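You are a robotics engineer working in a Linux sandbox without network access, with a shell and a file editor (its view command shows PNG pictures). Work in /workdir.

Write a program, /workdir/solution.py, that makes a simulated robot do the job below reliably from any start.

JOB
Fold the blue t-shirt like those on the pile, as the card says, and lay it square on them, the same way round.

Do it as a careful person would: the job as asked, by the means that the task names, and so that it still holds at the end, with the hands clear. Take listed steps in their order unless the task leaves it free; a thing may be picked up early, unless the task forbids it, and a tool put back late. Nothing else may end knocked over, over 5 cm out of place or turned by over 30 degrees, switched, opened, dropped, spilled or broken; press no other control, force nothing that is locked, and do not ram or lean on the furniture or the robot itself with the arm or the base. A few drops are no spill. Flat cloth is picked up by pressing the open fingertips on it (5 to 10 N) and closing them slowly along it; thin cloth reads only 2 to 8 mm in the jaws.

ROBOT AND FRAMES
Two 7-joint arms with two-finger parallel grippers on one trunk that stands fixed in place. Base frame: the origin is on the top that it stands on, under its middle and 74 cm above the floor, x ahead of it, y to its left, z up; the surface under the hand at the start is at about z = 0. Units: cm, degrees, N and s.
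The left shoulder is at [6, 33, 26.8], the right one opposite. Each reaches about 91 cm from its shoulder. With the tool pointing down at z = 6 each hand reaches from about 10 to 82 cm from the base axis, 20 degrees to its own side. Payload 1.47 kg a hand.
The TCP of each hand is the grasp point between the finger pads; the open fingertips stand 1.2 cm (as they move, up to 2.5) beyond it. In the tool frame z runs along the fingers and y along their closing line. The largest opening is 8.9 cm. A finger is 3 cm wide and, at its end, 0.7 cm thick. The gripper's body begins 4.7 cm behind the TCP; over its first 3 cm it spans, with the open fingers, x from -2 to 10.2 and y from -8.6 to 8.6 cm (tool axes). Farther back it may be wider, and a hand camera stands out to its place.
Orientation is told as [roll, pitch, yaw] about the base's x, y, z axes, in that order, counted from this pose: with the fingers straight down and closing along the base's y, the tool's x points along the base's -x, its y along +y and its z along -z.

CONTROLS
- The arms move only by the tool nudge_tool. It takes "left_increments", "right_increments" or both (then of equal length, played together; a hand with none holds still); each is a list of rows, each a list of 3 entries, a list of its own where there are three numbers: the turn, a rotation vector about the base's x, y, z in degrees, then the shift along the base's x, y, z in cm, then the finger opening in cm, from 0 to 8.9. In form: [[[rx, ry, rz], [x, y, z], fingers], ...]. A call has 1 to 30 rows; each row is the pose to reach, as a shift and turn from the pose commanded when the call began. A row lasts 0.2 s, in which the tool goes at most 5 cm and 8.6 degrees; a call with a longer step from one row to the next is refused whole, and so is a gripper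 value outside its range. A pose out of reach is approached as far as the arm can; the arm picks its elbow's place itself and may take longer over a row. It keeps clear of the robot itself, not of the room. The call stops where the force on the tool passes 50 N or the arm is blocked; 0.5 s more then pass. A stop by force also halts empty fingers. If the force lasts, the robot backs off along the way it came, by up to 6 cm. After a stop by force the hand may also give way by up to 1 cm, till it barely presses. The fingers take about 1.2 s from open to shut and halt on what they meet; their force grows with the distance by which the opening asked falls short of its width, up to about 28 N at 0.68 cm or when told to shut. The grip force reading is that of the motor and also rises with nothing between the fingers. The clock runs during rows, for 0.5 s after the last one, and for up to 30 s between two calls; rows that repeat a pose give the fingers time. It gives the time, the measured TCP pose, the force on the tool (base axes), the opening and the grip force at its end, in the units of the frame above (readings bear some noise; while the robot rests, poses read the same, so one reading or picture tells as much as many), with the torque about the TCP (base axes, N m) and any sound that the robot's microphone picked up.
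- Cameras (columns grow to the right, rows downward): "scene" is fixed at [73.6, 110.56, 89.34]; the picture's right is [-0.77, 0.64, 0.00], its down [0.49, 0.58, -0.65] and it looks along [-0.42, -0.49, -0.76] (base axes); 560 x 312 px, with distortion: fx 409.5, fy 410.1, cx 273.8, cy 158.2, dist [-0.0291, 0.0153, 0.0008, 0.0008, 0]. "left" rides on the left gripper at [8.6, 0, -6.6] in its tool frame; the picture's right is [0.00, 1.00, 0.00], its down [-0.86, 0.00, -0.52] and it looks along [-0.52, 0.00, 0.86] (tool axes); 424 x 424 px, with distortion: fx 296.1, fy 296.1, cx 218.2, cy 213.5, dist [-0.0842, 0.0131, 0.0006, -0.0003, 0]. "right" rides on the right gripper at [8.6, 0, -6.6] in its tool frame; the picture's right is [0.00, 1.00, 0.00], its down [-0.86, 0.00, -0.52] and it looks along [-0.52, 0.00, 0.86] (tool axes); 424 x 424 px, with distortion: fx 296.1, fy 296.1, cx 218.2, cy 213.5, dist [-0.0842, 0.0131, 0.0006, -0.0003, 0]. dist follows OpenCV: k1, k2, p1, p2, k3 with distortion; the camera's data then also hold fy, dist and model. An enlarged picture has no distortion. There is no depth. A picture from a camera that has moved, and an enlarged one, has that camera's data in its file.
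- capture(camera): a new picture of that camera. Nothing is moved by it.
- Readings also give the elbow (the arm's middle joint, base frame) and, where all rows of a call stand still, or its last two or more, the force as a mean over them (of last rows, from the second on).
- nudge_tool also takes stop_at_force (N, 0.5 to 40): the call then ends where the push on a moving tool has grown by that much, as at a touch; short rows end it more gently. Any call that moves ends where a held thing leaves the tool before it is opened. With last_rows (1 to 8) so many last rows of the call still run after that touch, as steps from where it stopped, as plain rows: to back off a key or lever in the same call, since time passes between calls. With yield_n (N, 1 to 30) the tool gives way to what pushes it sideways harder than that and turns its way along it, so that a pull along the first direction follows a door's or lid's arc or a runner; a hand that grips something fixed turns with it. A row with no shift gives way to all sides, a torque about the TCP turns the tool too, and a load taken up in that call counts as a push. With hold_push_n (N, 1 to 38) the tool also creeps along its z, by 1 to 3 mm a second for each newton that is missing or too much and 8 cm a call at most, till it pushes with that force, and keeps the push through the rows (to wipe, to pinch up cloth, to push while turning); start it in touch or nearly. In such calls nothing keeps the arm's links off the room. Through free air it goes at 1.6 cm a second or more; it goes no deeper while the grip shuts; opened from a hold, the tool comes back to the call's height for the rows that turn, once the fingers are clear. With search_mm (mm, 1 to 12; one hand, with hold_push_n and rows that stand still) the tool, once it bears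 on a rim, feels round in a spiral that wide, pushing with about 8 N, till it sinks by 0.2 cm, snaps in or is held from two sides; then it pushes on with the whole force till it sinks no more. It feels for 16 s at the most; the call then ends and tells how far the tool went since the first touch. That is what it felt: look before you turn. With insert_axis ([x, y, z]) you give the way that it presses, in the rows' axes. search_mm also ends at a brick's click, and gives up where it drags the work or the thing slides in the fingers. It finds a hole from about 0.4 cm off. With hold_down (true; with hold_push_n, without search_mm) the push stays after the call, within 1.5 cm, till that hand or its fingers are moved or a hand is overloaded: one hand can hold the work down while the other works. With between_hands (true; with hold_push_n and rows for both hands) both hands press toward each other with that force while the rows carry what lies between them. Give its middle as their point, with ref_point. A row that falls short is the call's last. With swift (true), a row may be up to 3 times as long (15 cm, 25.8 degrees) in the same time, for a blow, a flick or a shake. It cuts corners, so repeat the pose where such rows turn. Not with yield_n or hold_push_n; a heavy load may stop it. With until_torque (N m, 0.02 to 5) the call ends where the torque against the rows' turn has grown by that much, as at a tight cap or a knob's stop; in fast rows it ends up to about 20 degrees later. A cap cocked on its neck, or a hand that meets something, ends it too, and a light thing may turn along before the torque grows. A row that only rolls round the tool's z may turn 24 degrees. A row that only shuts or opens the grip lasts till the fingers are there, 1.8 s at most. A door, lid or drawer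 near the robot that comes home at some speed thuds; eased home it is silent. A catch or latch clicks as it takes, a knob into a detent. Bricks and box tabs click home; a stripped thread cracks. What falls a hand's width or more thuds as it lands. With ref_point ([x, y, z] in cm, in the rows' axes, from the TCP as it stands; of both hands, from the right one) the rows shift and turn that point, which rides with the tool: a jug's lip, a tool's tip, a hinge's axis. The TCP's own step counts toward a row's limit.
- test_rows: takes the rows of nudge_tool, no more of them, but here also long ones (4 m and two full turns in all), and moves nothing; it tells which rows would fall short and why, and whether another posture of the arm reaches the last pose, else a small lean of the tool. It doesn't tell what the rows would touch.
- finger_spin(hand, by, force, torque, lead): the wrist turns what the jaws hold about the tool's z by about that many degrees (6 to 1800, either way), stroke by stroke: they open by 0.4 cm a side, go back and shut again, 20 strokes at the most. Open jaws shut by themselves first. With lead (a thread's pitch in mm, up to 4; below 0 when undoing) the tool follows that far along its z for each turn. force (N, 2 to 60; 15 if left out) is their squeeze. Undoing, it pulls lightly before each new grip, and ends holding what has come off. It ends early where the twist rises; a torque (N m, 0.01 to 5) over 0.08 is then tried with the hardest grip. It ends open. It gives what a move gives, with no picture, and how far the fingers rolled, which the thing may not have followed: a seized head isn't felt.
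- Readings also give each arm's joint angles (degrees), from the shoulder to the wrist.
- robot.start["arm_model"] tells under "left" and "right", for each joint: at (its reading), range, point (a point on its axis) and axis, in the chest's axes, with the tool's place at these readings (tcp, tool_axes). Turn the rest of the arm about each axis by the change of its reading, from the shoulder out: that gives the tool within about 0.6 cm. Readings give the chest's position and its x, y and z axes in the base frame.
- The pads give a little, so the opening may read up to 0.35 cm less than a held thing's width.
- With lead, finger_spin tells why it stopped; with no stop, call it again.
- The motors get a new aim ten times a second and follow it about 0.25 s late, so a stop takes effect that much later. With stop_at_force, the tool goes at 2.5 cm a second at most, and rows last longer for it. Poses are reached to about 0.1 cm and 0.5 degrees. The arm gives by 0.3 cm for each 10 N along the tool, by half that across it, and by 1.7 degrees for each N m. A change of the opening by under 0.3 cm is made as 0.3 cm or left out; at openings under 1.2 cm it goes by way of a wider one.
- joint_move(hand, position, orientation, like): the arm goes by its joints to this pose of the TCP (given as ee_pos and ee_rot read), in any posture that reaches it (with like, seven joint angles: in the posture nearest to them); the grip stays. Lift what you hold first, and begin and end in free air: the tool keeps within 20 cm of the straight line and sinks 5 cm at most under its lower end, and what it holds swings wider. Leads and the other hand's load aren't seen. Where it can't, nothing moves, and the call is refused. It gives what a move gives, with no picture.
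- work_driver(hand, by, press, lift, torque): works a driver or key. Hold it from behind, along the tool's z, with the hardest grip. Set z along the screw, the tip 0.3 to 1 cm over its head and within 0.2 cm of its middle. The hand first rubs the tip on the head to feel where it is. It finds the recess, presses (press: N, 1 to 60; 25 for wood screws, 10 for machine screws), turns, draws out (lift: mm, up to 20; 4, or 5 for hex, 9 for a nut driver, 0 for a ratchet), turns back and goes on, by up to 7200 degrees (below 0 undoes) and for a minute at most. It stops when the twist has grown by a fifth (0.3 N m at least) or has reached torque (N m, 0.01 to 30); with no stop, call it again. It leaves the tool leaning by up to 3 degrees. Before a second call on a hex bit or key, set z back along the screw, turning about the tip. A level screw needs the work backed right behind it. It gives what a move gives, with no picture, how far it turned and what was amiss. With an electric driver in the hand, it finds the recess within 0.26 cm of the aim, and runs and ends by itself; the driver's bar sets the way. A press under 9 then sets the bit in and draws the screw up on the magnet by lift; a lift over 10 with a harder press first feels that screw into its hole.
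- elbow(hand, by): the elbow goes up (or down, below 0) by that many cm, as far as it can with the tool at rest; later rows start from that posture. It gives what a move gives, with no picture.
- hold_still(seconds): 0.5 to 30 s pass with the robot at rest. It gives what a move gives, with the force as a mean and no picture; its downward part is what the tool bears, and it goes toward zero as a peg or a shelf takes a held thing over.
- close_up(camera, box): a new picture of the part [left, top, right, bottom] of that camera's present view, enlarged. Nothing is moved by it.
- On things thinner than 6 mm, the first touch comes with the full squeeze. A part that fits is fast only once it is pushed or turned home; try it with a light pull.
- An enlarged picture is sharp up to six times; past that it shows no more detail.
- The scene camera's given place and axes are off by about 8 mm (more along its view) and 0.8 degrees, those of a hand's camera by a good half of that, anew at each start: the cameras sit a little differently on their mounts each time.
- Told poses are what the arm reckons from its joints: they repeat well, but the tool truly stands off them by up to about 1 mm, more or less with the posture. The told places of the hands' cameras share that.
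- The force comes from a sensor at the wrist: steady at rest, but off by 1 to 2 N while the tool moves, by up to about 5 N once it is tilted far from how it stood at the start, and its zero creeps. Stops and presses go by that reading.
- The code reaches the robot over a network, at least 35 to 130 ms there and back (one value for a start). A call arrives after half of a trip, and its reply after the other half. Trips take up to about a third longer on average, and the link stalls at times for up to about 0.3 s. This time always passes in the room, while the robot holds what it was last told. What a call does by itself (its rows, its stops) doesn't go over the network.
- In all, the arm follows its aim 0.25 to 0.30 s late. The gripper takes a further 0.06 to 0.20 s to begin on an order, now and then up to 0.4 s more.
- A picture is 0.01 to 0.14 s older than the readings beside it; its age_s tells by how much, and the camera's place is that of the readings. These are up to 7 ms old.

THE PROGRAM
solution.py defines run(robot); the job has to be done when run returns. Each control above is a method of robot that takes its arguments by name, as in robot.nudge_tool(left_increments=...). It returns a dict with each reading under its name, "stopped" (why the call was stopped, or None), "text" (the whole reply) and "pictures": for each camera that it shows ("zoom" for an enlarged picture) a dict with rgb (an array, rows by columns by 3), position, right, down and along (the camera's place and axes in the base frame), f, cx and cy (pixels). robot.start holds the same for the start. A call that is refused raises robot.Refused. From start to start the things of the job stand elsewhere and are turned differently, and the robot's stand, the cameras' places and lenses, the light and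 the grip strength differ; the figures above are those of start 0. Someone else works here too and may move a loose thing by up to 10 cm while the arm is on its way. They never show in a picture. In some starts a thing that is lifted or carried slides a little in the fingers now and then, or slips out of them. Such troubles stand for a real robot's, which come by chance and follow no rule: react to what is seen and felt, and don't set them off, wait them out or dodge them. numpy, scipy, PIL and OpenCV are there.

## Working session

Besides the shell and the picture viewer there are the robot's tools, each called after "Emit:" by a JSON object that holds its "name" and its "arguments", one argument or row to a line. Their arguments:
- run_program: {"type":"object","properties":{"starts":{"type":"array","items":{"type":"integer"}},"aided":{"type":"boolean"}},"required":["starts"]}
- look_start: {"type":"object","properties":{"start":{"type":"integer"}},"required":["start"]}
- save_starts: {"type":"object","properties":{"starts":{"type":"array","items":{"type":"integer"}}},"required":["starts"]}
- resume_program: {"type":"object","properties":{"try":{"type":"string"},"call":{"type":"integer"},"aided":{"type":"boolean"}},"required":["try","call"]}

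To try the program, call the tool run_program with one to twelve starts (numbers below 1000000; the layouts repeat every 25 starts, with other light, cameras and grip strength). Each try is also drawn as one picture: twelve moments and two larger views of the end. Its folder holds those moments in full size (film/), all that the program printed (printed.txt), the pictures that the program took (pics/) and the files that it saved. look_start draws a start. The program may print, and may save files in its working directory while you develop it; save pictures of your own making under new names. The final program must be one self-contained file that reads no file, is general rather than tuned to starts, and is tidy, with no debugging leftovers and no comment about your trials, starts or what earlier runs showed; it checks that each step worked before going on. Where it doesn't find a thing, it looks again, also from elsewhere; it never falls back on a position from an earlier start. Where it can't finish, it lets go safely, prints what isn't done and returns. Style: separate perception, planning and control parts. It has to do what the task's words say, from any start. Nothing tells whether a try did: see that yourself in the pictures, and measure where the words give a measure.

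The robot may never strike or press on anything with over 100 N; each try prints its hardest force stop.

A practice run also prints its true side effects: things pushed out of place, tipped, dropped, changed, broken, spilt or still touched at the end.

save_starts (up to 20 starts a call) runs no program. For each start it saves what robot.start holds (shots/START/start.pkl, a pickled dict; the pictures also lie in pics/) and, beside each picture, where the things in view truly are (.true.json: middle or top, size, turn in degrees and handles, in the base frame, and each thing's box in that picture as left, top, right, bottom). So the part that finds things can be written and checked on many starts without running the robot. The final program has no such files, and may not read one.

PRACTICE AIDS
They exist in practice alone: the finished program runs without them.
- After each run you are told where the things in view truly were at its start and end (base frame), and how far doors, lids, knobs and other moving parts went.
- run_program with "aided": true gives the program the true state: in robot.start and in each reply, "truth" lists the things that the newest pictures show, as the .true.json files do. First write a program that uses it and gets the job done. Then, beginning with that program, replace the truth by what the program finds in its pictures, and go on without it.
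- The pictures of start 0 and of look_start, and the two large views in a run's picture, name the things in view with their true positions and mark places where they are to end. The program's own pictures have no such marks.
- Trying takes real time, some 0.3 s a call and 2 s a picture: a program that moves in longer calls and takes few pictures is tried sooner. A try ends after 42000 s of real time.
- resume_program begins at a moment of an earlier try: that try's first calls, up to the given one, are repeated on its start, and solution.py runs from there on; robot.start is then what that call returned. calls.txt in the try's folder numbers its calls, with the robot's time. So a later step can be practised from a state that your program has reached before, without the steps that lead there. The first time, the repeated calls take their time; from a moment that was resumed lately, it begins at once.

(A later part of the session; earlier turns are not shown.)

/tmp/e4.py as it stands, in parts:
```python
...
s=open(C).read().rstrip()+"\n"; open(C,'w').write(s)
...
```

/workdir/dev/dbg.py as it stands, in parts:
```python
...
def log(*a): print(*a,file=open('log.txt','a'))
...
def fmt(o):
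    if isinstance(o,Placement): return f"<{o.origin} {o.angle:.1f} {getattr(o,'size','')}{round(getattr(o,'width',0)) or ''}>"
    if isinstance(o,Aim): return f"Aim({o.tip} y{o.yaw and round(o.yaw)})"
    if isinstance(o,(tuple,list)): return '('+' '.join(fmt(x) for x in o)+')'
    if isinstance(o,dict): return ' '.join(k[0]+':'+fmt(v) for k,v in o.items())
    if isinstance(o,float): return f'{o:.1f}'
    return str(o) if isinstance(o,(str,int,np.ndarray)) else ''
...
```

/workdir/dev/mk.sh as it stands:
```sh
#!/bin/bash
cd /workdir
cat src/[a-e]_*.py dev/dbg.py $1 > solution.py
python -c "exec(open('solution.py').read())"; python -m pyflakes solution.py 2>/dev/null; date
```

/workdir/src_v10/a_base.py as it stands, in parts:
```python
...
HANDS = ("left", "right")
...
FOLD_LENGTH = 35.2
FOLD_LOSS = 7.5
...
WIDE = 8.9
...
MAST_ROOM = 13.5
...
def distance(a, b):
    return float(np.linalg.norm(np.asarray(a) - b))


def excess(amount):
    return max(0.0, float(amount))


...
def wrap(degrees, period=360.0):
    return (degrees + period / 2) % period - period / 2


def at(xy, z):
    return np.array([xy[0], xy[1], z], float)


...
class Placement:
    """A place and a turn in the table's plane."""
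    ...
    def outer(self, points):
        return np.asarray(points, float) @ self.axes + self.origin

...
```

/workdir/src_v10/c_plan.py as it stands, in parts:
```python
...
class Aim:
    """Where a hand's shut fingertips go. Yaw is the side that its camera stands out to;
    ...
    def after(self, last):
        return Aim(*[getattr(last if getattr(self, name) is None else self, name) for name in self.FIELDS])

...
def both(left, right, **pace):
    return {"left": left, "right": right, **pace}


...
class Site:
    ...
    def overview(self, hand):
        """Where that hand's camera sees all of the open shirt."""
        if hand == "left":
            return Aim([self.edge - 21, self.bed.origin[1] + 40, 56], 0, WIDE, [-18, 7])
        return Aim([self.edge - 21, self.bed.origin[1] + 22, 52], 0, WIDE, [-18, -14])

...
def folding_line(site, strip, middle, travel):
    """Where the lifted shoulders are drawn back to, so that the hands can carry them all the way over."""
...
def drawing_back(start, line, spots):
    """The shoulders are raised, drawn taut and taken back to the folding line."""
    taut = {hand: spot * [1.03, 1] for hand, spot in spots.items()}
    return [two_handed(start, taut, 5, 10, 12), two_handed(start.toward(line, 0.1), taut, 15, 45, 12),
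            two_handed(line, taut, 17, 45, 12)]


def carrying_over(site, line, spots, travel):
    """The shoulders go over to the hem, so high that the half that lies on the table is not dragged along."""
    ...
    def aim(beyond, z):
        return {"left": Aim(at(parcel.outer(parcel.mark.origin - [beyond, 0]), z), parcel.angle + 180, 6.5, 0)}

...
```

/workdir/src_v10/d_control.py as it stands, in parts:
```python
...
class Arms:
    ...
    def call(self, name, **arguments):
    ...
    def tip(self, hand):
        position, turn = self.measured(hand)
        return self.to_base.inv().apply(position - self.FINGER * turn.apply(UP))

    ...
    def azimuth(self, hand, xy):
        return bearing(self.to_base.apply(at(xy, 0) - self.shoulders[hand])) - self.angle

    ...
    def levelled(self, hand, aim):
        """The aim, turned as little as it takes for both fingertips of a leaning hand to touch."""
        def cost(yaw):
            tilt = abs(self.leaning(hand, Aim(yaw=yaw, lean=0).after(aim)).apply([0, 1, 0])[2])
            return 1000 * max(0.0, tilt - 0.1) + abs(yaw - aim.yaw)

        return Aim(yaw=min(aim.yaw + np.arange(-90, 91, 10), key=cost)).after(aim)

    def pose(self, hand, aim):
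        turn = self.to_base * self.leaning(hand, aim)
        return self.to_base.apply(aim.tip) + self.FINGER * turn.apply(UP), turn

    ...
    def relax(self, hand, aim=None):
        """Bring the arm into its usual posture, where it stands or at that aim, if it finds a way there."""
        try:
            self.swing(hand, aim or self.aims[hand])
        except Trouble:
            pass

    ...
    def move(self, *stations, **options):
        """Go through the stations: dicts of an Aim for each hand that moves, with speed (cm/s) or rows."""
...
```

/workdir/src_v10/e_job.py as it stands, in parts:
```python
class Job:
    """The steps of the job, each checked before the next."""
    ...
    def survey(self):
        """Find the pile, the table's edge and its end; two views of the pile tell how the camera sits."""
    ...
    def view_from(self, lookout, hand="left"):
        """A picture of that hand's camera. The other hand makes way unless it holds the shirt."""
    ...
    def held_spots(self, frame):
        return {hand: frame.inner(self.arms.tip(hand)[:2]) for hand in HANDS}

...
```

```bash
cd /workdir; cat > /tmp/k3.py <<'EOF'
import re,glob,sys
for d in sorted(glob.glob('runs/%s_*'%sys.argv[1])):
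    print('#####',d)
    L=open(d+'/log.txt').read().split('\n== ')
    print(' '.join(l for l in L[0].split('\n') if l.startswith(('site','spot'))))
    for blk in L[1:]:
        ls=blk.split('\n'); out=[ls[0]]
        for l in ls[1:]:
            m=re.search(r'\| l .*? q(\[[^]]*\])',l)
            if m: out.append(('J' if ' joint ' in l else '')+','.join(m.group(1).strip('[]').replace(' ','').split(',')[:5])+('!!'+l.split('row',1)[-1][:70] if 'short' in l else ''))
            elif 'REFUSED' in l or 'TROUBLE' in l or 'Error' in l: out.append(l[:80])
        print('  ',' | '.join(out))
EOF
python /tmp/k3.py 037
```

```text
##### runs/037_start0
site 62.108306811858775 <[40.3 71.1] -4.8 > <[ 36.1 -13. ] 0.0 > stand <[ 41.6 -20. ] 0.0 > spot [22.7 -8. ] line <[ 34.6 -36. ] 0.0 >
   none | J-30,-17,0,132,0 | 0,-23,3,84,7 | 12,23,54,132,-31 | 14,24,51,133,-34 | 44,30,32,110,-6 | -75,64,136,156,-38 | -67,49,147,123,-24
   over | J-28,-17,-2,132,0 | 0,-23,3,84,7 | J46,-8,2,110,0 | 53,13,13,134,-6 | 53,15,13,134,-6 | 75,26,3,105,55 | 31,-46,16,157,20 | 27,-39,17,124,10
   near | J-28,-17,-1,132,0 | 0,-23,3,84,7 | J58,-8,3,123,0 | 60,13,7,134,-3 | 60,14,7,135,-3 | 77,26,0,104,58 | 35,-46,13,158,17 | 32,-38,13,125,8
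   mid | J-27,-17,-2,132,0 | 0,-22,3,83,7 | J-6,-36,42,141,25 | -50,-28,118,131,39 | -52,-29,121,132,41 | 63,26,16,107,41 | -103,48,156,158,-15 | -95,40,161,125,-11
##### runs/037_start16
site 41.582444649398475 <[20.9 67.7] 2.1 > <[15.6  6.5] 0.0 > stand <[23.1  8. ] 0.0 > spot [ 2.2 11.5] line <[19.1 -3.5] 4.1 >
   none | J-8,21,5,86,-2 | -5,0,14,59,17 | 28,-30,65,166,48 | 26,-25,68,166,47 | 43,-30,36,157,83 | 5,-24,-7,143,15 | 4,-40,5,126,3
   over | J-8,20,5,87,-2 | -5,0,14,59,16 | J56,-26,1,126,0 | 65,-17,20,169,13 | 64,-13,21,169,12 | 92,-24,-8,158,68 | 42,-32,-41,144,0 | 39,-42,-15,126,-10
   near | J-8,21,5,86,-2 | -5,0,14,59,17 | J17,-56,40,145,33 | 29,-29,63,166,46 | 26,-25,67,166,47 | 43,-30,36,157,83 | 5,-23,-8,143,15 | 3,-40,6,126,3
   mid | J-8,20,5,87,-2 | -5,0,14,59,17 | J-10,-50,41,147,31 | 24,-33,68,165,52 | 26,-25,67,166,47 | 44,-29,35,157,82 | 4,-24,-7,144,15 | 5,-40,5,126,3
##### runs/037_start18
site 41.098061495074454 <[19.6 78.7] -1.2 > <[15.1  7. ] 0.0 > stand <[22.6  8. ] 3.0 > spot [ 1.7 12. ] line <[13.6  6. ] 0.0 >
   none | J-8,21,4,86,-1 | -5,0,13,59,17 | 28,-31,64,166,48 | 26,-27,68,167,48 | 36,-49,22,167,61 | 4,-8,-18,128,10 | 5,-30,-6,120,-3
   over | J-8,21,5,85,-2 | -5,0,13,59,17 | J56,-27,1,127,0 | 64,-18,20,169,13 | 63,-14,21,169,13 | 72,-48,-9,170,41 | 51,-18,-61,128,0 | 41,-36,-30,119,-17
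   near | J-8,21,5,86,-1 | -5,0,13,60,17 | J16,-58,40,146,33 | 26,-32,66,166,49 | 28,-25,65,167,45 | 39,-48,19,167,60 | 7,-9,-21,129,9 | 7,-30,-8,120,-4
   mid | J-8,21,5,86,-2 | -5,0,14,58,16 | J-11,-51,41,147,31 | 29,-30,63,166,46 | 25,-26,67,167,48 | 37,-50,21,167,62 | 5,-9,-18,128,10 | 5,-29,-6,120,-3
##### runs/037_start2
site 41.76627253757509 <[21.5 65.2] 1.3 > <[15.8  6.5] 0.0 > stand <[23.3  8. ] 0.0 > spot [ 2.4 11.5] line <[19.3 -3.5] 4.1 >
   none | J-9,21,6,86,-2 | -6,0,15,59,16 | 27,-30,65,166,48 | 25,-25,68,166,47 | 43,-30,36,156,83 | 5,-23,-7,143,15 | 4,-40,6,126,3
   over | J-8,21,5,86,-2 | -5,0,14,59,17 | J50,-26,6,126,3 | 58,-18,28,168,18 | 57,-13,29,169,17 | 83,-23,0,157,72 | 36,-30,-35,144,3 | 33,-40,-12,126,-8
   near | J-9,21,5,86,-2 | -5,0,14,59,17 | J17,-56,40,145,32 | 24,-33,69,165,52 | 25,-25,68,166,47 | 42,-30,37,156,83 | 4,-24,-7,143,15 | 3,-39,6,126,3
   mid | J-9,21,6,86,-2 | -6,0,14,59,17 | J-10,-49,42,147,31 | 22,-34,70,165,53 | 24,-26,69,166,49 | 42,-30,37,156,82 | 3,-24,-6,143,15 | 2,-39,6,126,4
##### runs/037_start20
site 41.60942065701659 <[18.1 65. ] -1.7 > <[15.6  6.5] 0.0 > stand <[23.1  8. ] 6.0 > spot [ 2.2 11.5] line <[19.1 -3.5] 4.1 >
   none | J-6,20,2,87,-1 | -3,0,12,59,17 | 27,-30,65,166,47 | 25,-26,68,166,48 | 42,-30,37,157,83 | 4,-24,-7,143,15 | 3,-39,6,126,3
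   over | J-8,21,5,86,-1 | -5,0,14,59,17 | J56,-26,1,126,0 | 64,-17,20,169,13 | 64,-13,21,169,12 | 95,-24,-10,158,68 | 42,-32,-40,144,0 | 39,-42,-15,126,-10
   near | J-8,21,5,86,-2 | -5,0,14,59,17 | J18,-56,40,146,33 | 24,-33,69,165,51 | 26,-26,68,166,47 | 42,-30,36,157,83 | 4,-24,-7,143,15 | 3,-39,5,126,3
   mid | J-8,21,5,86,-2 | -5,0,14,59,17 | J-10,-49,42,146,31 | 24,-34,69,165,52 | 25,-26,68,166,48 | 41,-30,37,156,82 | 4,-24,-7,143,15 | 2,-40,6,126,4
##### runs/037_start22
site 40.83960466046918 <[18.3 72.5] 9.2 > <[14.8  7. ] 0.0 > stand <[22.3  8. ] 3.0 > spot [ 1.4 12. ] line <[13.3  6. ] 0.0 >
   none | J-9,21,5,86,-2 | -6,0,14,59,17 | 27,-32,65,166,48 | 27,-26,67,167,46 | 38,-50,21,167,61 | 5,-8,-19,128,10 | 6,-30,-7,120,-4
   over | J-8,21,5,85,-1 | -5,0,13,60,17 | J56,-28,1,127,0 | 64,-18,21,169,13 | 63,-14,22,170,12 | 72,-48,-8,170,41 | 50,-17,-60,128,0 | 40,-36,-29,119,-17
   near | J-8,21,4,86,-1 | -5,0,13,59,17 | J17,-58,39,147,33 | 29,-31,64,166,48 | 26,-27,68,167,47 | 37,-50,22,167,61 | 4,-8,-18,128,10 | 5,-29,-6,120,-3
   mid | J-8,21,4,86,-1 | -5,0,13,60,17 | J-11,-51,41,147,31 | 29,-31,64,166,47 | 26,-27,68,167,47 | 36,-50,22,167,61 | 4,-8,-18,128,10 | 5,-29,-6,120,-3
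##### runs/037_start5
site 41.59017171523001 <[17.5 58.6] -2.8 > <[18.1  2.6] 0.0 > stand <[22.1  8. ] 6.0 > spot [7.2 7.6] line <[19.8 -0.4] 2.9 >
   none | J-5,18,6,90,-2 | 0,-5,12,65,17 | 0,-33,86,152,54 | -3,-32,92,152,56 | 26,-33,42,156,80 | -8,-14,4,135,18 | -9,-32,13,121,7
   over | J-7,18,8,90,-3 | -2,-4,14,65,17 | J62,-19,1,120,0 | 65,-4,16,157,6 | 65,-1,16,157,4 | 84,-24,-9,157,63 | 44,-21,-43,136,5 | 40,-34,-19,121,-10
   near | J-5,18,6,90,-2 | 0,-5,12,65,17 | J29,-34,38,138,21 | 21,-8,62,156,19 | 17,-3,65,157,11 | 44,-27,27,156,75 | 9,-14,-11,135,15 | 9,-31,1,121,0
   mid | J-5,18,6,90,-2 | 0,-4,12,65,17 | J-2,-42,42,143,28 | 0,-40,87,152,60 | -3,-39,92,152,62 | 21,-36,46,155,82 | -13,-15,9,135,19 | -13,-33,16,121,9
##### runs/037_start7
site 41.62425119449398 <[18.9 63.3] -4.9 > <[15.6  6.5] 0.0 > stand <[23.1  8. ] 3.0 > spot [ 2.2 11.5] line <[19.1 -3.5] 4.1 >
   none | J-6,20,3,87,-1 | -3,0,12,59,17 | 28,-30,65,166,48 | 25,-26,69,166,48 | 41,-30,37,156,83 | 4,-24,-6,143,15 | 3,-40,6,127,4
   over | J-8,21,5,86,-2 | -5,0,14,59,17 | J56,-26,1,126,0 | 64,-17,21,169,12 | 64,-13,21,169,13 | 93,-24,-8,158,69 | 42,-32,-41,144,0 | 39,-42,-15,126,-10
   near | J-8,21,5,86,-2 | -5,0,14,60,17 | J17,-56,40,146,33 | 24,-33,68,165,52 | 25,-26,68,166,48 | 42,-30,37,156,82 | 4,-24,-7,143,15 | 3,-40,6,126,3
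   mid | J-8,21,5,86,-2 | -5,0,14,59,17 | J-10,-49,42,147,31 | 25,-33,68,165,52 | 26,-25,67,166,47 | 43,-30,36,157,83 | 5,-24,-8,143,15 | 4,-40,5,126,3
```

```bash
cd /workdir; cat > dev/k3.py <<'EOF'
def run(robot):
    j=Job(robot); log(time.ctime()); j.survey(); s=j.site; a=j.arms; log('site',s.edge,fmt(s.pile),fmt(s.bed),'stand',fmt(s.stand))
    def swing(hand,aim,q3):
        position, turn = a.pose(hand, aim)
        sense = np.sign(a.model[hand]["axis"][0][2]); azimuth = a.azimuth(hand, aim.tip)
        like = [sense * (azimuth + a.angle)-q3, 25, q3, 90, 0, 60, sense * wrap(azimuth - aim.yaw)]
        a.call("joint_move", hand=hand, position=position.tolist(), orientation=turn.as_euler("xyz", degrees=True).tolist(), like=[float(q) for q in like]); a.aims[hand]=aim
    try:
        for name,off in (('L',[0.8,0.5]),('L',[-1,-1]),('LR',[0.8,0.5]),('LR',[2.5,-1])):
            strip=Placement(s.bed.origin+off,0); strip.hem=strip.outer([0,59.5])
            shift=min(np.arange(0,2.6,0.25),key=lambda sh:excess(MAST_ROOM-distance(strip.outer([sh-11.9,4.2]),s.mast)))
            spots=both(strip.outer([shift-11.9,4.2]),strip.outer([11.9,4.2]))
            start=Placement(strip.outer([shift/2,4.2]),0); travel=2*(FOLD_LENGTH-4.2)-FOLD_LOSS
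            line=folding_line(s,strip,start.origin,travel)
            log('==',name,off)
            try:
                swing('left',Aim(at(s.bed.outer([3,65]),22),90,WIDE,0),14)
                j.view_from(s.overview('left'))
                a.relax('left',Aim(at(strip.outer([0,12]),30),0,WIDE,0))
                g={h:a.levelled(h,Aim(at(spots[h],0),0,3.8,0)) for h in HANDS}
                if name=='LR':
                    a.move({'left':Aim(at(spots['left'],14)).after(g['left'])})
                    a.relax('right',Aim(at(strip.outer([16,12]),30),0,WIDE,0))
                a.move({h:Aim(at(spots[h],14)).after(g[h]) for h in HANDS},{h:Aim(at(spots[h],2.2)) for h in HANDS})
                a.move({**{h:Aim(at(spots[h],0.8)) for h in HANDS},'speed':1.0},stop_at_force=3)
                a.move(*drawing_back(start,line,j.held_spots(start)))
                p=carrying_over(s,line,j.held_spots(line),travel)
                a.move(*p[:-1])
                a.move({h:Aim(at(a.tip(h),18)) for h in HANDS})
                j.view_from(s.overview('left'))
            except Trouble as e: log('TROUBLE',e)
    except Exception: log(traceback.format_exc()[-900:])
    log('END',time.ctime())
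EOF
dev/mk.sh dev/k3.py
cat > /tmp/k3.py <<'EOF'
import re,glob,sys
for d in sorted(glob.glob('runs/%s_*'%sys.argv[1])):
    L=open(d+'/log.txt').read().split('\n== ')
    print('#####',d,' '.join(l for l in L[0].split('\n') if l.startswith(('site','spot')))[:70])
    for blk in L[1:]:
        ls=blk.split('\n'); out=[ls[0]]
        for l in ls[1:]:
            m=re.findall(r'\| ([lr]) .*? q(\[[^]]*\])',l)
            if len(m)==2 and (len(sys.argv)>2 or 'short' in l): out.append('/'.join(','.join(q.strip('[]').replace(' ','').split(',')[:3]) for h,q in m)+('!!'+l[l.rindex(']'):][:140] if 'short' in l else ''))
            elif 'REFUSED' in l or 'TROUBLE' in l or 'Error' in l or 'short' in l: out.append(l[:80])
        print('  ',' | '.join(out))
EOF
```

```text
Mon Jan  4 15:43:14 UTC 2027
```

Emit:
{"name": "run_program", "arguments": {
  "starts": [16,18,22,5,10,0,11,15,23,4,13,21],
  "aided": true
}}

```text
start 16: the program ran to its end; ended at 158 s after 63 calls; force stops 0; side effects: none; picture: runs/038_start16/film.png
truly, at the start (base frame, cm): blue t-shirt middle [36.7, 9.2, 4.3], its own corners (two of the hem, then the upper outer ends) [[39.8, 7.0, 0.3], [39.6, 1.6, 0.2], [28.1, 8.2, 0.1], [39.9, 22.3, 0.1]], the middle of its top edge [37.2, 9.5, 0.9], 13% lying open; folding card middle [46.5, 62.1, 10.7], turned 45.0 degrees; folded blue t-shirt middle [62.4, 32.7, 2.9], turned 47.0 degrees; folded blue t-shirt middle [61.5, 34.3, 0.9], turned 45.0 degrees
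truly, at the end (base frame, cm): blue t-shirt middle [36.7, 9.2, 4.3], its own corners (two of the hem, then the upper outer ends) [[39.8, 7.0, 0.3], [39.6, 1.6, 0.2], [28.1, 8.2, 0.1], [39.9, 22.3, 0.1]], the middle of its top edge [37.2, 9.5, 0.9], 13% lying open

start 18: the program ran to its end; ended at 158 s after 63 calls; force stops 0; side effects: none; picture: runs/038_start18/film.png
truly, at the start (base frame, cm): blue t-shirt middle [44.4, 13.6, 4.3], its own corners (two of the hem, then the upper outer ends) [[47.2, 11.1, 0.4], [46.6, 5.7, 0.2], [35.7, 13.3, 0.1], [48.7, 26.4, 0.1]], the middle of its top edge [44.9, 13.8, 0.9], 14% lying open; folding card middle [44.6, 62.7, 10.7], turned 48.0 degrees; folded blue t-shirt middle [69.4, 41.0, 2.9], turned 44.0 degrees
truly, at the end (base frame, cm): blue t-shirt middle [44.4, 13.6, 4.3], its own corners (two of the hem, then the upper outer ends) [[47.2, 11.1, 0.4], [46.6, 5.7, 0.2], [35.7, 13.3, 0.1], [48.7, 26.4, 0.1]], the middle of its top edge [44.9, 13.8, 0.9], 14% lying open

start 22: the program ran to its end; ended at 163 s after 63 calls; force stops 0; side effects: none; picture: runs/038_start22/film.png
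truly, at the start (base frame, cm): blue t-shirt middle [39.9, 8.0, 4.3], its own corners (two of the hem, then the upper outer ends) [[42.4, 5.1, 0.3], [40.9, -0.1, 0.2], [31.3, 9.0, 0.1], [46.0, 20.0, 0.1]], the middle of its top edge [40.5, 8.1, 0.9], 13% lying open; folded blue t-shirt middle [64.7, 37.1, 2.9], turned 54.0 degrees; folded blue t-shirt middle [63.3, 37.9, 0.9], turned 52.0 degrees; folding card middle [46.5, 65.5, 10.7], turned 45.0 degrees
truly, at the end (base frame, cm): blue t-shirt middle [39.9, 8.0, 4.3], its own corners (two of the hem, then the upper outer ends) [[42.4, 5.1, 0.3], [40.9, -0.1, 0.2], [31.3, 9.0, 0.1], [46.0, 20.0, 0.1]], the middle of its top edge [40.5, 8.1, 0.9], 13% lying open

start 5: the program ran to its end; ended at 153 s after 63 calls; force stops 0; side effects: none; picture: runs/038_start5/film.png
truly, at the start (base frame, cm): blue t-shirt middle [22.1, 2.1, 4.3], its own corners (two of the hem, then the upper outer ends) [[25.5, 0.5, 0.3], [26.4, -4.8, 0.2], [13.8, -0.5, 0.1], [22.7, 15.6, 0.1]], the middle of its top edge [22.6, 2.5, 0.9], 13% lying open; folded blue t-shirt middle [53.7, 28.6, 2.9], turned 43.0 degrees; folded blue t-shirt middle [53.3, 30.6, 0.9], turned 40.0 degrees; folding card middle [31.1, 53.6, 10.7], turned 48.0 degrees
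truly, at the end (base frame, cm): blue t-shirt middle [22.1, 2.1, 4.3], its own corners (two of the hem, then the upper outer ends) [[25.5, 0.5, 0.3], [26.4, -4.8, 0.2], [13.8, -0.5, 0.1], [22.7, 15.6, 0.1]], the middle of its top edge [22.5, 2.5, 0.9], 14% lying open

start 10: the program ran to its end; ended at 149 s after 62 calls; force stops 0; side effects: none; picture: runs/038_start10/film.png
truly, at the start (base frame, cm): blue t-shirt middle [23.8, 4.9, 4.3], its own corners (two of the hem, then the upper outer ends) [[26.2, 2.0, 0.3], [24.8, -3.2, 0.2], [15.1, 5.9, 0.1], [29.9, 16.9, 0.1]], the middle of its top edge [24.3, 5.0, 0.9], 13% lying open; folded blue t-shirt middle [51.8, 23.5, 2.9], turned 46.0 degrees; folded blue t-shirt middle [51.0, 25.2, 0.9], turned 43.0 degrees; folding card middle [33.1, 51.6, 10.7], turned 50.0 degrees
truly, at the end (base frame, cm): blue t-shirt middle [23.7, 4.9, 4.2], its own corners (two of the hem, then the upper outer ends) [[26.2, 2.0, 0.3], [24.8, -3.2, 0.2], [15.1, 6.0, 0.1], [29.8, 16.9, 0.1]], the middle of its top edge [24.3, 5.0, 0.9], 13% lying open

start 0: the program ran to its end; ended at 149 s after 60 calls; force stops 0; side effects: none; picture: runs/038_start0/film.png
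truly, at the start (base frame, cm): blue t-shirt middle [33.4, 38.8, 4.3], its own corners (two of the hem, then the upper outer ends) [[37.2, 39.0, 0.3], [40.5, 34.8, 0.2], [27.5, 32.5, 0.1], [27.4, 50.9, 0.1]], the middle of its top edge [33.6, 39.3, 0.9], 13% lying open; folded blue t-shirt middle [39.8, 71.0, 2.9], turned 85.0 degrees; folded blue t-shirt middle [38.2, 72.4, 0.9], turned 83.0 degrees
truly, at the end (base frame, cm): blue t-shirt middle [33.4, 38.8, 4.3], its own corners (two of the hem, then the upper outer ends) [[37.2, 39.0, 0.3], [40.5, 34.8, 0.2], [27.5, 32.5, 0.1], [27.4, 50.9, 0.1]], the middle of its top edge [33.6, 39.3, 0.9], 13% lying open

start 11: the program ran to its end; ended at 152 s after 59 calls; force stops 0; side effects: none; picture: runs/038_start11/film.png
truly, at the start (base frame, cm): blue t-shirt middle [31.3, 28.4, 4.3], its own corners (two of the hem, then the upper outer ends) [[35.0, 29.0, 0.3], [38.7, 25.1, 0.2], [25.9, 21.5, 0.1], [24.2, 39.8, 0.1]], the middle of its top edge [31.4, 28.9, 0.9], 13% lying open; folded blue t-shirt middle [28.7, 64.9, 2.9], turned 90.0 degrees; folded blue t-shirt middle [27.0, 65.7, 0.9], turned 87.0 degrees
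truly, at the end (base frame, cm): blue t-shirt middle [31.3, 28.4, 4.3], its own corners (two of the hem, then the upper outer ends) [[35.0, 29.0, 0.3], [38.7, 25.1, 0.2], [25.9, 21.5, 0.1], [24.2, 39.8, 0.1]], the middle of its top edge [31.4, 28.9, 0.9], 13% lying open

start 15: the program ran to its end; ended at 153 s after 59 calls; force stops 0; side effects: none; picture: runs/038_start15/film.png
truly, at the start (base frame, cm): blue t-shirt middle [31.5, 22.6, 4.3], its own corners (two of the hem, then the upper outer ends) [[35.2, 22.5, 0.3], [38.2, 18.1, 0.2], [25.1, 16.6, 0.1], [26.3, 35.0, 0.1]], the middle of its top edge [31.7, 23.1, 0.9], 13% lying open; folded blue t-shirt middle [27.6, 55.9, 2.9], turned 89.0 degrees; folded blue t-shirt middle [25.9, 56.8, 0.9], turned 87.0 degrees
truly, at the end (base frame, cm): blue t-shirt middle [31.5, 22.6, 4.3], its own corners (two of the hem, then the upper outer ends) [[35.2, 22.5, 0.3], [38.2, 18.1, 0.2], [25.1, 16.6, 0.1], [26.3, 35.0, 0.1]], the middle of its top edge [31.7, 23.1, 0.9], 13% lying open

start 23: the program ran to its end; ended at 157 s after 60 calls; force stops 0; side effects: none; picture: runs/038_start23/film.png
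truly, at the start (base frame, cm): blue t-shirt middle [34.0, 16.5, 4.3], its own corners (two of the hem, then the upper outer ends) [[37.5, 17.9, 0.3], [42.0, 15.0, 0.2], [30.4, 8.5, 0.1], [24.4, 26.0, 0.1]], the middle of its top edge [34.0, 17.0, 0.9], 13% lying open; folded blue t-shirt middle [34.7, 48.0, 2.9], turned 94.0 degrees; folded blue t-shirt middle [33.0, 48.3, 0.9], turned 92.0 degrees
truly, at the end (base frame, cm): blue t-shirt middle [34.0, 16.5, 4.3], its own corners (two of the hem, then the upper outer ends) [[37.5, 17.9, 0.3], [42.0, 15.0, 0.2], [30.4, 8.5, 0.1], [24.4, 26.0, 0.1]], the middle of its top edge [34.0, 17.0, 0.9], 13% lying open

start 4: the program ran to its end; ended at 149 s after 59 calls; force stops 0; side effects: none; picture: runs/038_start4/film.png
truly, at the start (base frame, cm): blue t-shirt middle [40.9, 22.6, 4.3], its own corners (two of the hem, then the upper outer ends) [[44.3, 21.0, 0.3], [45.1, 15.7, 0.2], [32.6, 19.9, 0.1], [41.4, 36.0, 0.1]], the middle of its top edge [41.3, 22.9, 0.9], 13% lying open; folding card middle [47.7, 75.1, 10.7], turned 56.0 degrees
truly, at the end (base frame, cm): blue t-shirt middle [40.9, 22.6, 4.3], its own corners (two of the hem, then the upper outer ends) [[44.3, 21.0, 0.3], [45.1, 15.7, 0.2], [32.6, 19.9, 0.1], [41.4, 36.0, 0.1]], the middle of its top edge [41.3, 22.9, 0.9], 13% lying open

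start 13: the program ran to its end; ended at 148 s after 59 calls; force stops 0; side effects: none; picture: runs/038_start13/film.png
truly, at the start (base frame, cm): blue t-shirt middle [23.1, 12.2, 4.3], its own corners (two of the hem, then the upper outer ends) [[26.0, 9.7, 0.2], [25.2, 4.4, 0.2], [14.4, 12.1, 0.1], [27.7, 24.9, 0.1]], the middle of its top edge [23.7, 12.4, 0.9], 13% lying open; folding card middle [32.1, 62.2, 10.7], turned 40.0 degrees; folded blue t-shirt middle [55.2, 37.7, 2.9], turned 51.0 degrees; folded blue t-shirt middle [54.0, 38.9, 0.9], turned 48.0 degrees
truly, at the end (base frame, cm): blue t-shirt middle [23.1, 12.2, 4.3], its own corners (two of the hem, then the upper outer ends) [[26.0, 9.7, 0.2], [25.2, 4.4, 0.2], [14.4, 12.1, 0.1], [27.6, 24.9, 0.1]], the middle of its top edge [23.7, 12.4, 0.9], 13% lying open

start 21: the program ran to its end; ended at 149 s after 59 calls; force stops 0; side effects: none; picture: runs/038_start21/film.png
truly, at the start (base frame, cm): blue t-shirt middle [34.6, 24.1, 4.3], its own corners (two of the hem, then the upper outer ends) [[38.2, 22.8, 0.3], [39.6, 17.6, 0.2], [26.6, 20.6, 0.1], [33.9, 37.5, 0.1]], the middle of its top edge [35.0, 24.5, 0.9], 14% lying open; folding card middle [42.4, 73.3, 10.7], turned 47.0 degrees; folded blue t-shirt middle [64.0, 46.1, 2.9], turned 42.0 degrees; folded blue t-shirt middle [63.7, 48.2, 0.9], turned 40.0 degrees
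truly, at the end (base frame, cm): blue t-shirt middle [34.6, 24.1, 4.3], its own corners (two of the hem, then the upper outer ends) [[38.2, 22.8, 0.3], [39.6, 17.6, 0.2], [26.6, 20.6, 0.1], [33.9, 37.5, 0.1]], the middle of its top edge [35.0, 24.5, 0.9], 14% lying open
```

```bash
cd /workdir; python /tmp/k3.py 038 v | cut -c1-420
```

```text
##### runs/038_start0 site 62.01577970591128 <[40.2 71.1] -4.7 > <[ 36. -13.] 0.0 > stand <[
   L [0.8, 0.5] | 0,-22,3/27,-34,-34 | 54,15,10/18,21,12 | 54,16,10/18,23,11 | 65,23,11/25,7,-3 | 18,-43,14/45,54,13 | 17,-57,10/45,45,13 | 10,-23,-2/9,-29,-22
   L [-1, -1] | 0,-22,3/9,-29,-22 | 57,16,10/19,17,10 | 57,18,10/19,19,9 | 71,25,7/25,2,-5 | 24,-43,17/44,48,13 | 23,-57,13/45,45,13 | 13,-23,-4/13,-30,-25
   LR [0.8, 0.5] | 0,-23,2/13,-30,-25 | 52,15,13/31,20,0 | 54,16,10/31,22,-1 | 65,23,11/38,7,-16 | 18,-43,15/50,53,3 | 17,-57,11/50,45,3 | 9,-23,-2/24,-33,-32
   LR [2.5, -1] | 0,-23,2/5,-28,-19 | 54,18,9/29,21,-1 | 55,20,8/29,23,-1 | 56,20,18/39,12,-16 | 6,-44,18/50,53,3 | 6,-56,13/50,46,3 | 0,-23,3/23,-33,-31
##### runs/038_start10 site 41.794055638612356 <[19.9 53.6] 1.0 > <[18.3  3.1] 0.0 > stand <[
   L [0.8, 0.5] | -5,-3,17/10,-41,-33 | 64,-4,17/-11,-25,58 | 64,-1,17/-13,-20,62 | 82,-30,-10/-66,19,110 | 48,10,-58/-115,-64,128 | 49,-2,-58/-112,-57,124 | 55,-4,-37/-120,73,140
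   L [-1, -1] | -3,-3,15/-13,-34,-20 | 68,-1,12/-12,-32,65 | 68,1,12/-15,-28,68 | 83,-24,-8/-29,-24,67 | 45,3,-53/-112,-64,125 | 48,-9,-54/-110,-57,122 | 53,-4,-35/-44,-31,1
   LR [0.8, 0.5] | -4,-4,15/-45,-31,0 | 64,-4,17/9,-18,33 | 64,-1,17/8,-14,35 | 81,-29,-9/0,-8,38 | 49,9,-58/26,58,33 | 50,-3,-58/25,50,34 | 54,-5,-36/-28,-32,-10
   LR [2.5, -1] | -3,-4,14/-28,-32,-10 | 67,0,12/0,-21,40 | 67,2,12/-1,-16,42 | 80,-25,-8/-15,-10,51 | 43,9,-51/21,60,43 | 44,-1,-51/21,54,44 | 50,-4,-33/-41,-31,-1
##### runs/038_start11 site 52.10511380233206 <[29.1 65.1] -0.0 > <[ 28.6 -12.9] 0.0 > stand 
   L [0.8, 0.5] | -4,-32,5/28,-35,-33 | 58,11,15/15,12,19 | 58,13,14/16,14,18 | 86,31,-6/14,-4,2 | 43,-42,13/37,36,21 | 42,-58,10/37,32,22 | 36,-33,-10/8,-29,-20
   L [-1, -1] | -3,-32,4/8,-29,-21 | 60,12,16/14,8,20 | 60,15,16/14,11,19 | 90,31,-10/13,-4,4 | 46,-43,13/37,36,23 | 47,-59,9/37,32,24 | 41,-34,-12/5,-29,-18
   LR [0.8, 0.5] | -3,-32,4/4,-29,-18 | 58,11,15/36,11,0 | 59,13,14/35,13,0 | 87,31,-6/33,-4,-15 | 42,-43,14/50,34,4 | 41,-58,10/50,31,4 | 35,-33,-10/29,-35,-33
   LR [2.5, -1] | -3,-32,4/6,-29,-19 | 59,14,13/33,12,-1 | 59,16,12/33,14,-1 | 82,30,-2/33,-3,-16 | 45,-42,7/50,37,3 | 44,-56,5/50,34,4 | 39,-33,-11/27,-34,-32
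##### runs/038_start13 site 36.43711424033612 <[11.9 65.9] 5.5 > <[10.4  7.4] 0.0 > stand <[1
   L [0.8, 0.5] | -8,-6,9/10,-39,-31 | 30,-36,65/-17,-23,77 | 29,-28,67/-22,-20,83 | 40,-52,22/-51,-17,97 | 5,7,-26/-111,-66,128 | 5,0,-26/-108,-60,125 | 14,-7,-10/-44,-31,4
   L [-1, -1] | -9,-7,10/-44,-31,4 | 30,-35,67/-23,-88,84 | 29,-27,68/-22,-88,87 | 41,-53,23/-48,-50,85 | 5,6,-27/-105,-72,112 | 5,-1,-26/-103,-66,109 | 15,-6,-10/-57,-32,13
   LR [0.8, 0.5] | -10,-7,11/-57,-32,13 | 29,-36,66/38,-7,16 | 30,-28,66/37,-4,16 | 41,-52,22/35,3,15 | 5,7,-27/43,56,8 | 5,0,-26/43,49,8 | 15,-6,-10/7,-37,-29
   LR [2.5, -1] | -10,-6,11/-7,-34,-20 | 32,-23,59/29,-11,23 | 29,-19,62/27,-7,24 | 51,-25,30/23,-16,19 | 10,-8,-18/39,54,15 | 9,-17,-17/38,46,16 | 14,-7,-9/0,-35,-25
##### runs/038_start15 site 52.003103679236034 <[27.8 56.1] -0.8 > <[ 28.5 -12.9] 0.0 > stand
   L [0.8, 0.5] | -4,-32,5/26,-34,-33 | 59,11,15/14,12,20 | 59,13,14/15,14,19 | 87,31,-6/14,-4,2 | 43,-43,13/37,37,22 | 42,-58,10/37,33,23 | 35,-33,-10/7,-29,-21
   L [-1, -1] | -4,-33,5/7,-29,-21 | 61,13,15/13,8,20 | 61,14,15/14,11,19 | 91,31,-11/12,-4,5 | 46,-42,13/35,37,26 | 47,-60,8/36,33,27 | 41,-33,-12/4,-28,-19
   LR [0.8, 0.5] | -4,-32,5/4,-28,-19 | 58,11,15/36,11,-1 | 59,13,14/36,13,-1 | 88,31,-7/33,-4,-16 | 43,-42,13/51,34,3 | 43,-58,10/50,31,4 | 36,-33,-10/29,-35,-34
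   LR [2.5, -1] | -4,-32,5/5,-29,-19 | 58,14,14/33,12,-1 | 58,16,13/33,14,-1 | 82,30,-2/33,-3,-15 | 38,-43,15/49,37,4 | 37,-57,11/50,33,4 | 30,-33,-8/27,-34,-34
##### runs/038_start16 site 41.640462521389644 <[20.9 67.7] 2.2 > <[15.6  6.5] 0.0 > stand <[
   L [0.8, 0.5] | -4,0,13/10,-41,-33 | 62,-12,20/-19,-21,70 | 61,-9,20/-24,-17,75 | 88,-30,-12/-32,-19,69 | 52,3,-62/-114,-64,128 | 53,-13,-61/-111,-57,124 | 54,0,-45/-119,75,141
   L [-1, -1] | -5,0,14/-13,-34,-20 | 61,-11,23/-17,-31,73 | 59,-7,24/-20,-27,78 | 86,-26,-8/-34,-27,71 | 46,-2,-56/-111,-64,126 | 46,-15,-54/-110,-58,123 | 51,0,-42/-43,-31,0
   LR [0.8, 0.5] | -5,0,14/-43,-31,0 | 62,-12,19/28,-9,16 | 62,-9,19/27,-6,17 | 87,-29,-11/23,-6,16 | 52,1,-63/37,54,12 | 53,-13,-60/37,47,13 | 53,0,-45/0,-37,-27
   LR [2.5, -1] | -5,0,14/-12,-34,-20 | 63,-8,17/17,-13,25 | 63,-4,18/16,-9,26 | 85,-26,-9/12,-8,25 | 47,3,-56/32,56,22 | 50,-9,-56/31,48,23 | 51,0,-43/-13,-34,-19
##### runs/038_start18 site 41.06253021492972 <[19.6 78.7] -1.1 > <[15.1  7. ] 0.0 > stand <[
   L [0.8, 0.5] | -5,0,13/10,-42,-33 | 63,-14,18/-20,-21,72 | 62,-10,19/-24,-17,77 | 89,-27,-12/-32,-21,68 | 52,0,-62/-113,-63,128 | 51,-14,-58/-112,-57,125 | 52,1,-45/-119,75,141
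   L [-1, -1] | -6,0,14/-12,-34,-20 | 57,-14,28/-17,-30,74 | 56,-10,29/-21,-27,80 | 82,-26,-3/-34,-27,70 | 42,-4,-53/-111,-64,127 | 40,-15,-48/-109,-57,123 | 45,0,-37/-43,-31,0
   LR [0.8, 0.5] | -5,0,13/-43,-31,0 | 63,-14,19/28,-9,17 | 62,-10,20/27,-5,17 | 88,-27,-11/24,-7,15 | 52,0,-63/38,54,12 | 52,-13,-59/37,47,12 | 52,0,-45/0,-38,-28
   LR [2.5, -1] | -6,0,14/-12,-34,-21 | 62,-9,19/20,-12,23 | 61,-6,20/19,-8,24 | 87,-28,-12/15,-7,23 | 51,6,-61/34,56,18 | 52,-8,-59/31,48,22 | 54,1,-47/-9,-35,-22
##### runs/038_start21 site 36.79898062532913 <[12.8 78.3] -2.9 > <[10.8  7.5] 0.0 > stand <[
   L [0.8, 0.5] | -8,-6,9/12,-39,-31 | 29,-35,65/-17,-22,77 | 26,-29,69/-24,-18,84 | 40,-54,24/-50,-14,96 | 3,6,-24/-110,-66,128 | 3,-1,-24/-109,-60,125 | 12,-6,-8/-43,-31,4
   L [-1, -1] | -9,-6,10/-43,-31,4 | 29,-34,67/-23,-85,84 | 29,-26,68/-23,-85,87 | 41,-52,22/-49,-49,86 | 5,6,-27/-105,-72,113 | 5,-1,-27/-103,-66,110 | 15,-6,-11/-57,-32,13
   LR [0.8, 0.5] | -9,-7,10/-57,-32,13 | 29,-34,66/39,-7,14 | 30,-26,65/38,-3,14 | 42,-53,22/36,1,13 | 6,6,-27/43,56,7 | 6,-1,-27/43,49,7 | 15,-6,-11/9,-38,-30
   LR [2.5, -1] | -10,-6,10/-7,-33,-20 | 54,-18,35/29,-10,22 | 52,-13,36/27,-7,23 | 77,-23,7/23,-15,18 | 33,-11,-41/38,53,15 | 30,-21,-37/38,46,16 | 36,-7,-28/0,-35,-24
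##### runs/038_start22 site 40.86904121357567 <[18.3 72.4] 9.2 > <[14.9  7. ] 0.0 > stand <[2
   L [0.8, 0.5] | -6,0,14/10,-42,-34 | 63,-14,19/-20,-22,72 | 62,-10,19/-25,-18,78 | 89,-28,-12/-31,-22,67 | 54,0,-64/-113,-63,128 | 51,-14,-58/-111,-57,125 | 54,1,-47/-119,75,141
   L [-1, -1] | -6,0,14/-13,-34,-20 | 64,-13,20/-18,-32,76 | 63,-9,21/-21,-29,80 | 92,-26,-12/-34,-28,71 | 54,-6,-63/-111,-63,128 | 50,-19,-56/-110,-57,124 | 53,0,-46/-43,-32,0
   LR [0.8, 0.5] | -5,0,14/-43,-31,-1 | 63,-14,19/29,-9,17 | 62,-10,20/28,-5,17 | 88,-28,-10/24,-7,15 | 52,0,-61/37,54,12 | 51,-14,-58/37,46,12 | 52,1,-46/0,-38,-28
   LR [2.5, -1] | -6,0,14/-12,-34,-21 | 63,-9,17/20,-12,23 | 62,-6,18/19,-8,24 | 86,-29,-11/15,-7,22 | 52,5,-61/33,54,20 | 52,-8,-59/32,47,20 | 54,0,-46/-9,-35,-22
##### runs/038_start23 site 56.63889892461472 <[35.  47.9] 4.2 > <[ 30.6 -14.1] 0.0 > stand <
   L [0.8, 0.5] | 0,-31,4/26,-34,-33 | 58,13,13/15,14,17 | 58,15,13/15,16,16 | 84,31,-3/16,-3,0 | 39,-42,14/38,37,19 | 38,-56,12/38,34,20 | 29,-32,-8/8,-29,-22
   L [-1, -1] | 0,-31,3/8,-29,-22 | 60,15,14/15,10,16 | 60,17,13/16,12,15 | 84,31,-3/16,-3,1 | -100,46,150/38,37,21 | -101,62,158/38,33,22 | -99,41,155/7,-29,-21
   LR [0.8, 0.5] | 0,-31,3/7,-29,-21 | 57,14,14/33,13,-1 | 58,15,13/33,15,-1 | 82,31,-2/33,-3,-17 | -102,46,150/50,35,3 | -102,59,157/50,32,3 | -100,41,156/28,-35,-34
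   LR [2.5, -1] | 0,-31,4/5,-28,-19 | 60,16,10/31,14,-1 | 60,18,10/31,16,-1 | 76,28,4/34,-1,-16 | -34,58,111/50,40,3 | -39,60,128/50,36,3 | -126,15,156/27,-31,-20!!]  left hand out of reach, approached as far as the arm can: row 12 (row 12: joint 5, 6 at its end (1 is at the shoulder); short by 1.4 cm a | #60 REFUSED joint_move was refused: it found no way there; nothing moved | TROUBLE the left hand has no room to l
##### runs/038_start4 site 37.173070060812385 <[15.5 83.2] 4.1 > <[11.2  7.5] 0.0 > stand <[
   L [0.8, 0.5] | -10,-6,11/12,-39,-31 | 29,-33,64/-17,-21,76 | 26,-29,68/-23,-17,82 | 38,-52,23/-57,-16,102 | 2,7,-24/-110,-66,129 | 3,0,-24/-109,-60,125 | 12,-6,-8/-43,-31,4
   L [-1, -1] | -10,-6,11/-43,-31,4 | 30,-33,67/-24,-85,84 | 28,-26,68/-23,-85,87 | 41,-52,22/-49,-49,86 | 5,6,-26/-105,-72,113 | 5,-1,-26/-103,-66,110 | 14,-6,-10/-56,-32,13
   LR [0.8, 0.5] | -9,-6,10/-56,-32,12 | 29,-34,65/40,-7,12 | 30,-26,65/40,-3,12 | 41,-52,21/38,3,11 | 6,8,-27/43,56,8 | 6,0,-27/43,50,8 | 15,-6,-10/8,-37,-29
   LR [2.5, -1] | -10,-6,10/-6,-34,-20 | 65,-16,21/29,-10,21 | 65,-12,21/28,-7,21 | 97,-23,-11/23,-15,17 | 49,-16,-57/38,54,15 | 43,-26,-48/38,46,15 | 50,-8,-39/0,-35,-24
##### runs/038_start5 site 41.55616789591374 <[17.5 58.6] -2.7 > <[18.1  2.6] 0.0 > stand <[
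   L [0.8, 0.5] | 0,-5,12/11,-41,-33 | 66,-3,15/-11,-27,60 | 65,0,15/-13,-22,62 | 82,-28,-9/-65,22,109 | 45,8,-55/21,63,49 | 46,-3,-54/19,57,53 | 53,-6,-34/-117,76,141
   L [-1, -1] | 0,-4,12/-12,-34,-20 | 69,-1,11/-13,-34,66 | 69,2,11/-15,-28,69 | 84,-24,-10/-33,-22,70 | 47,3,-55/-112,-64,127 | 49,-9,-55/-110,-57,124 | 52,-5,-33/-118,75,141
   LR [0.8, 0.5] | 0,-5,11/-13,-34,-20 | 65,-3,16/8,-19,35 | 65,0,16/8,-15,36 | 82,-28,-9/-1,-9,40 | 45,8,-54/27,59,33 | 46,-4,-54/23,51,38 | 55,-6,-36/-28,-32,-9
   LR [2.5, -1] | 0,-4,12/-28,-32,-10 | 67,0,12/0,-22,41 | 67,3,12/-2,-17,43 | 76,-24,-3/-13,-11,48 | 37,8,-45/22,60,41 | 38,-2,-44/20,54,45 | 47,-5,-29/-42,-31,0
```

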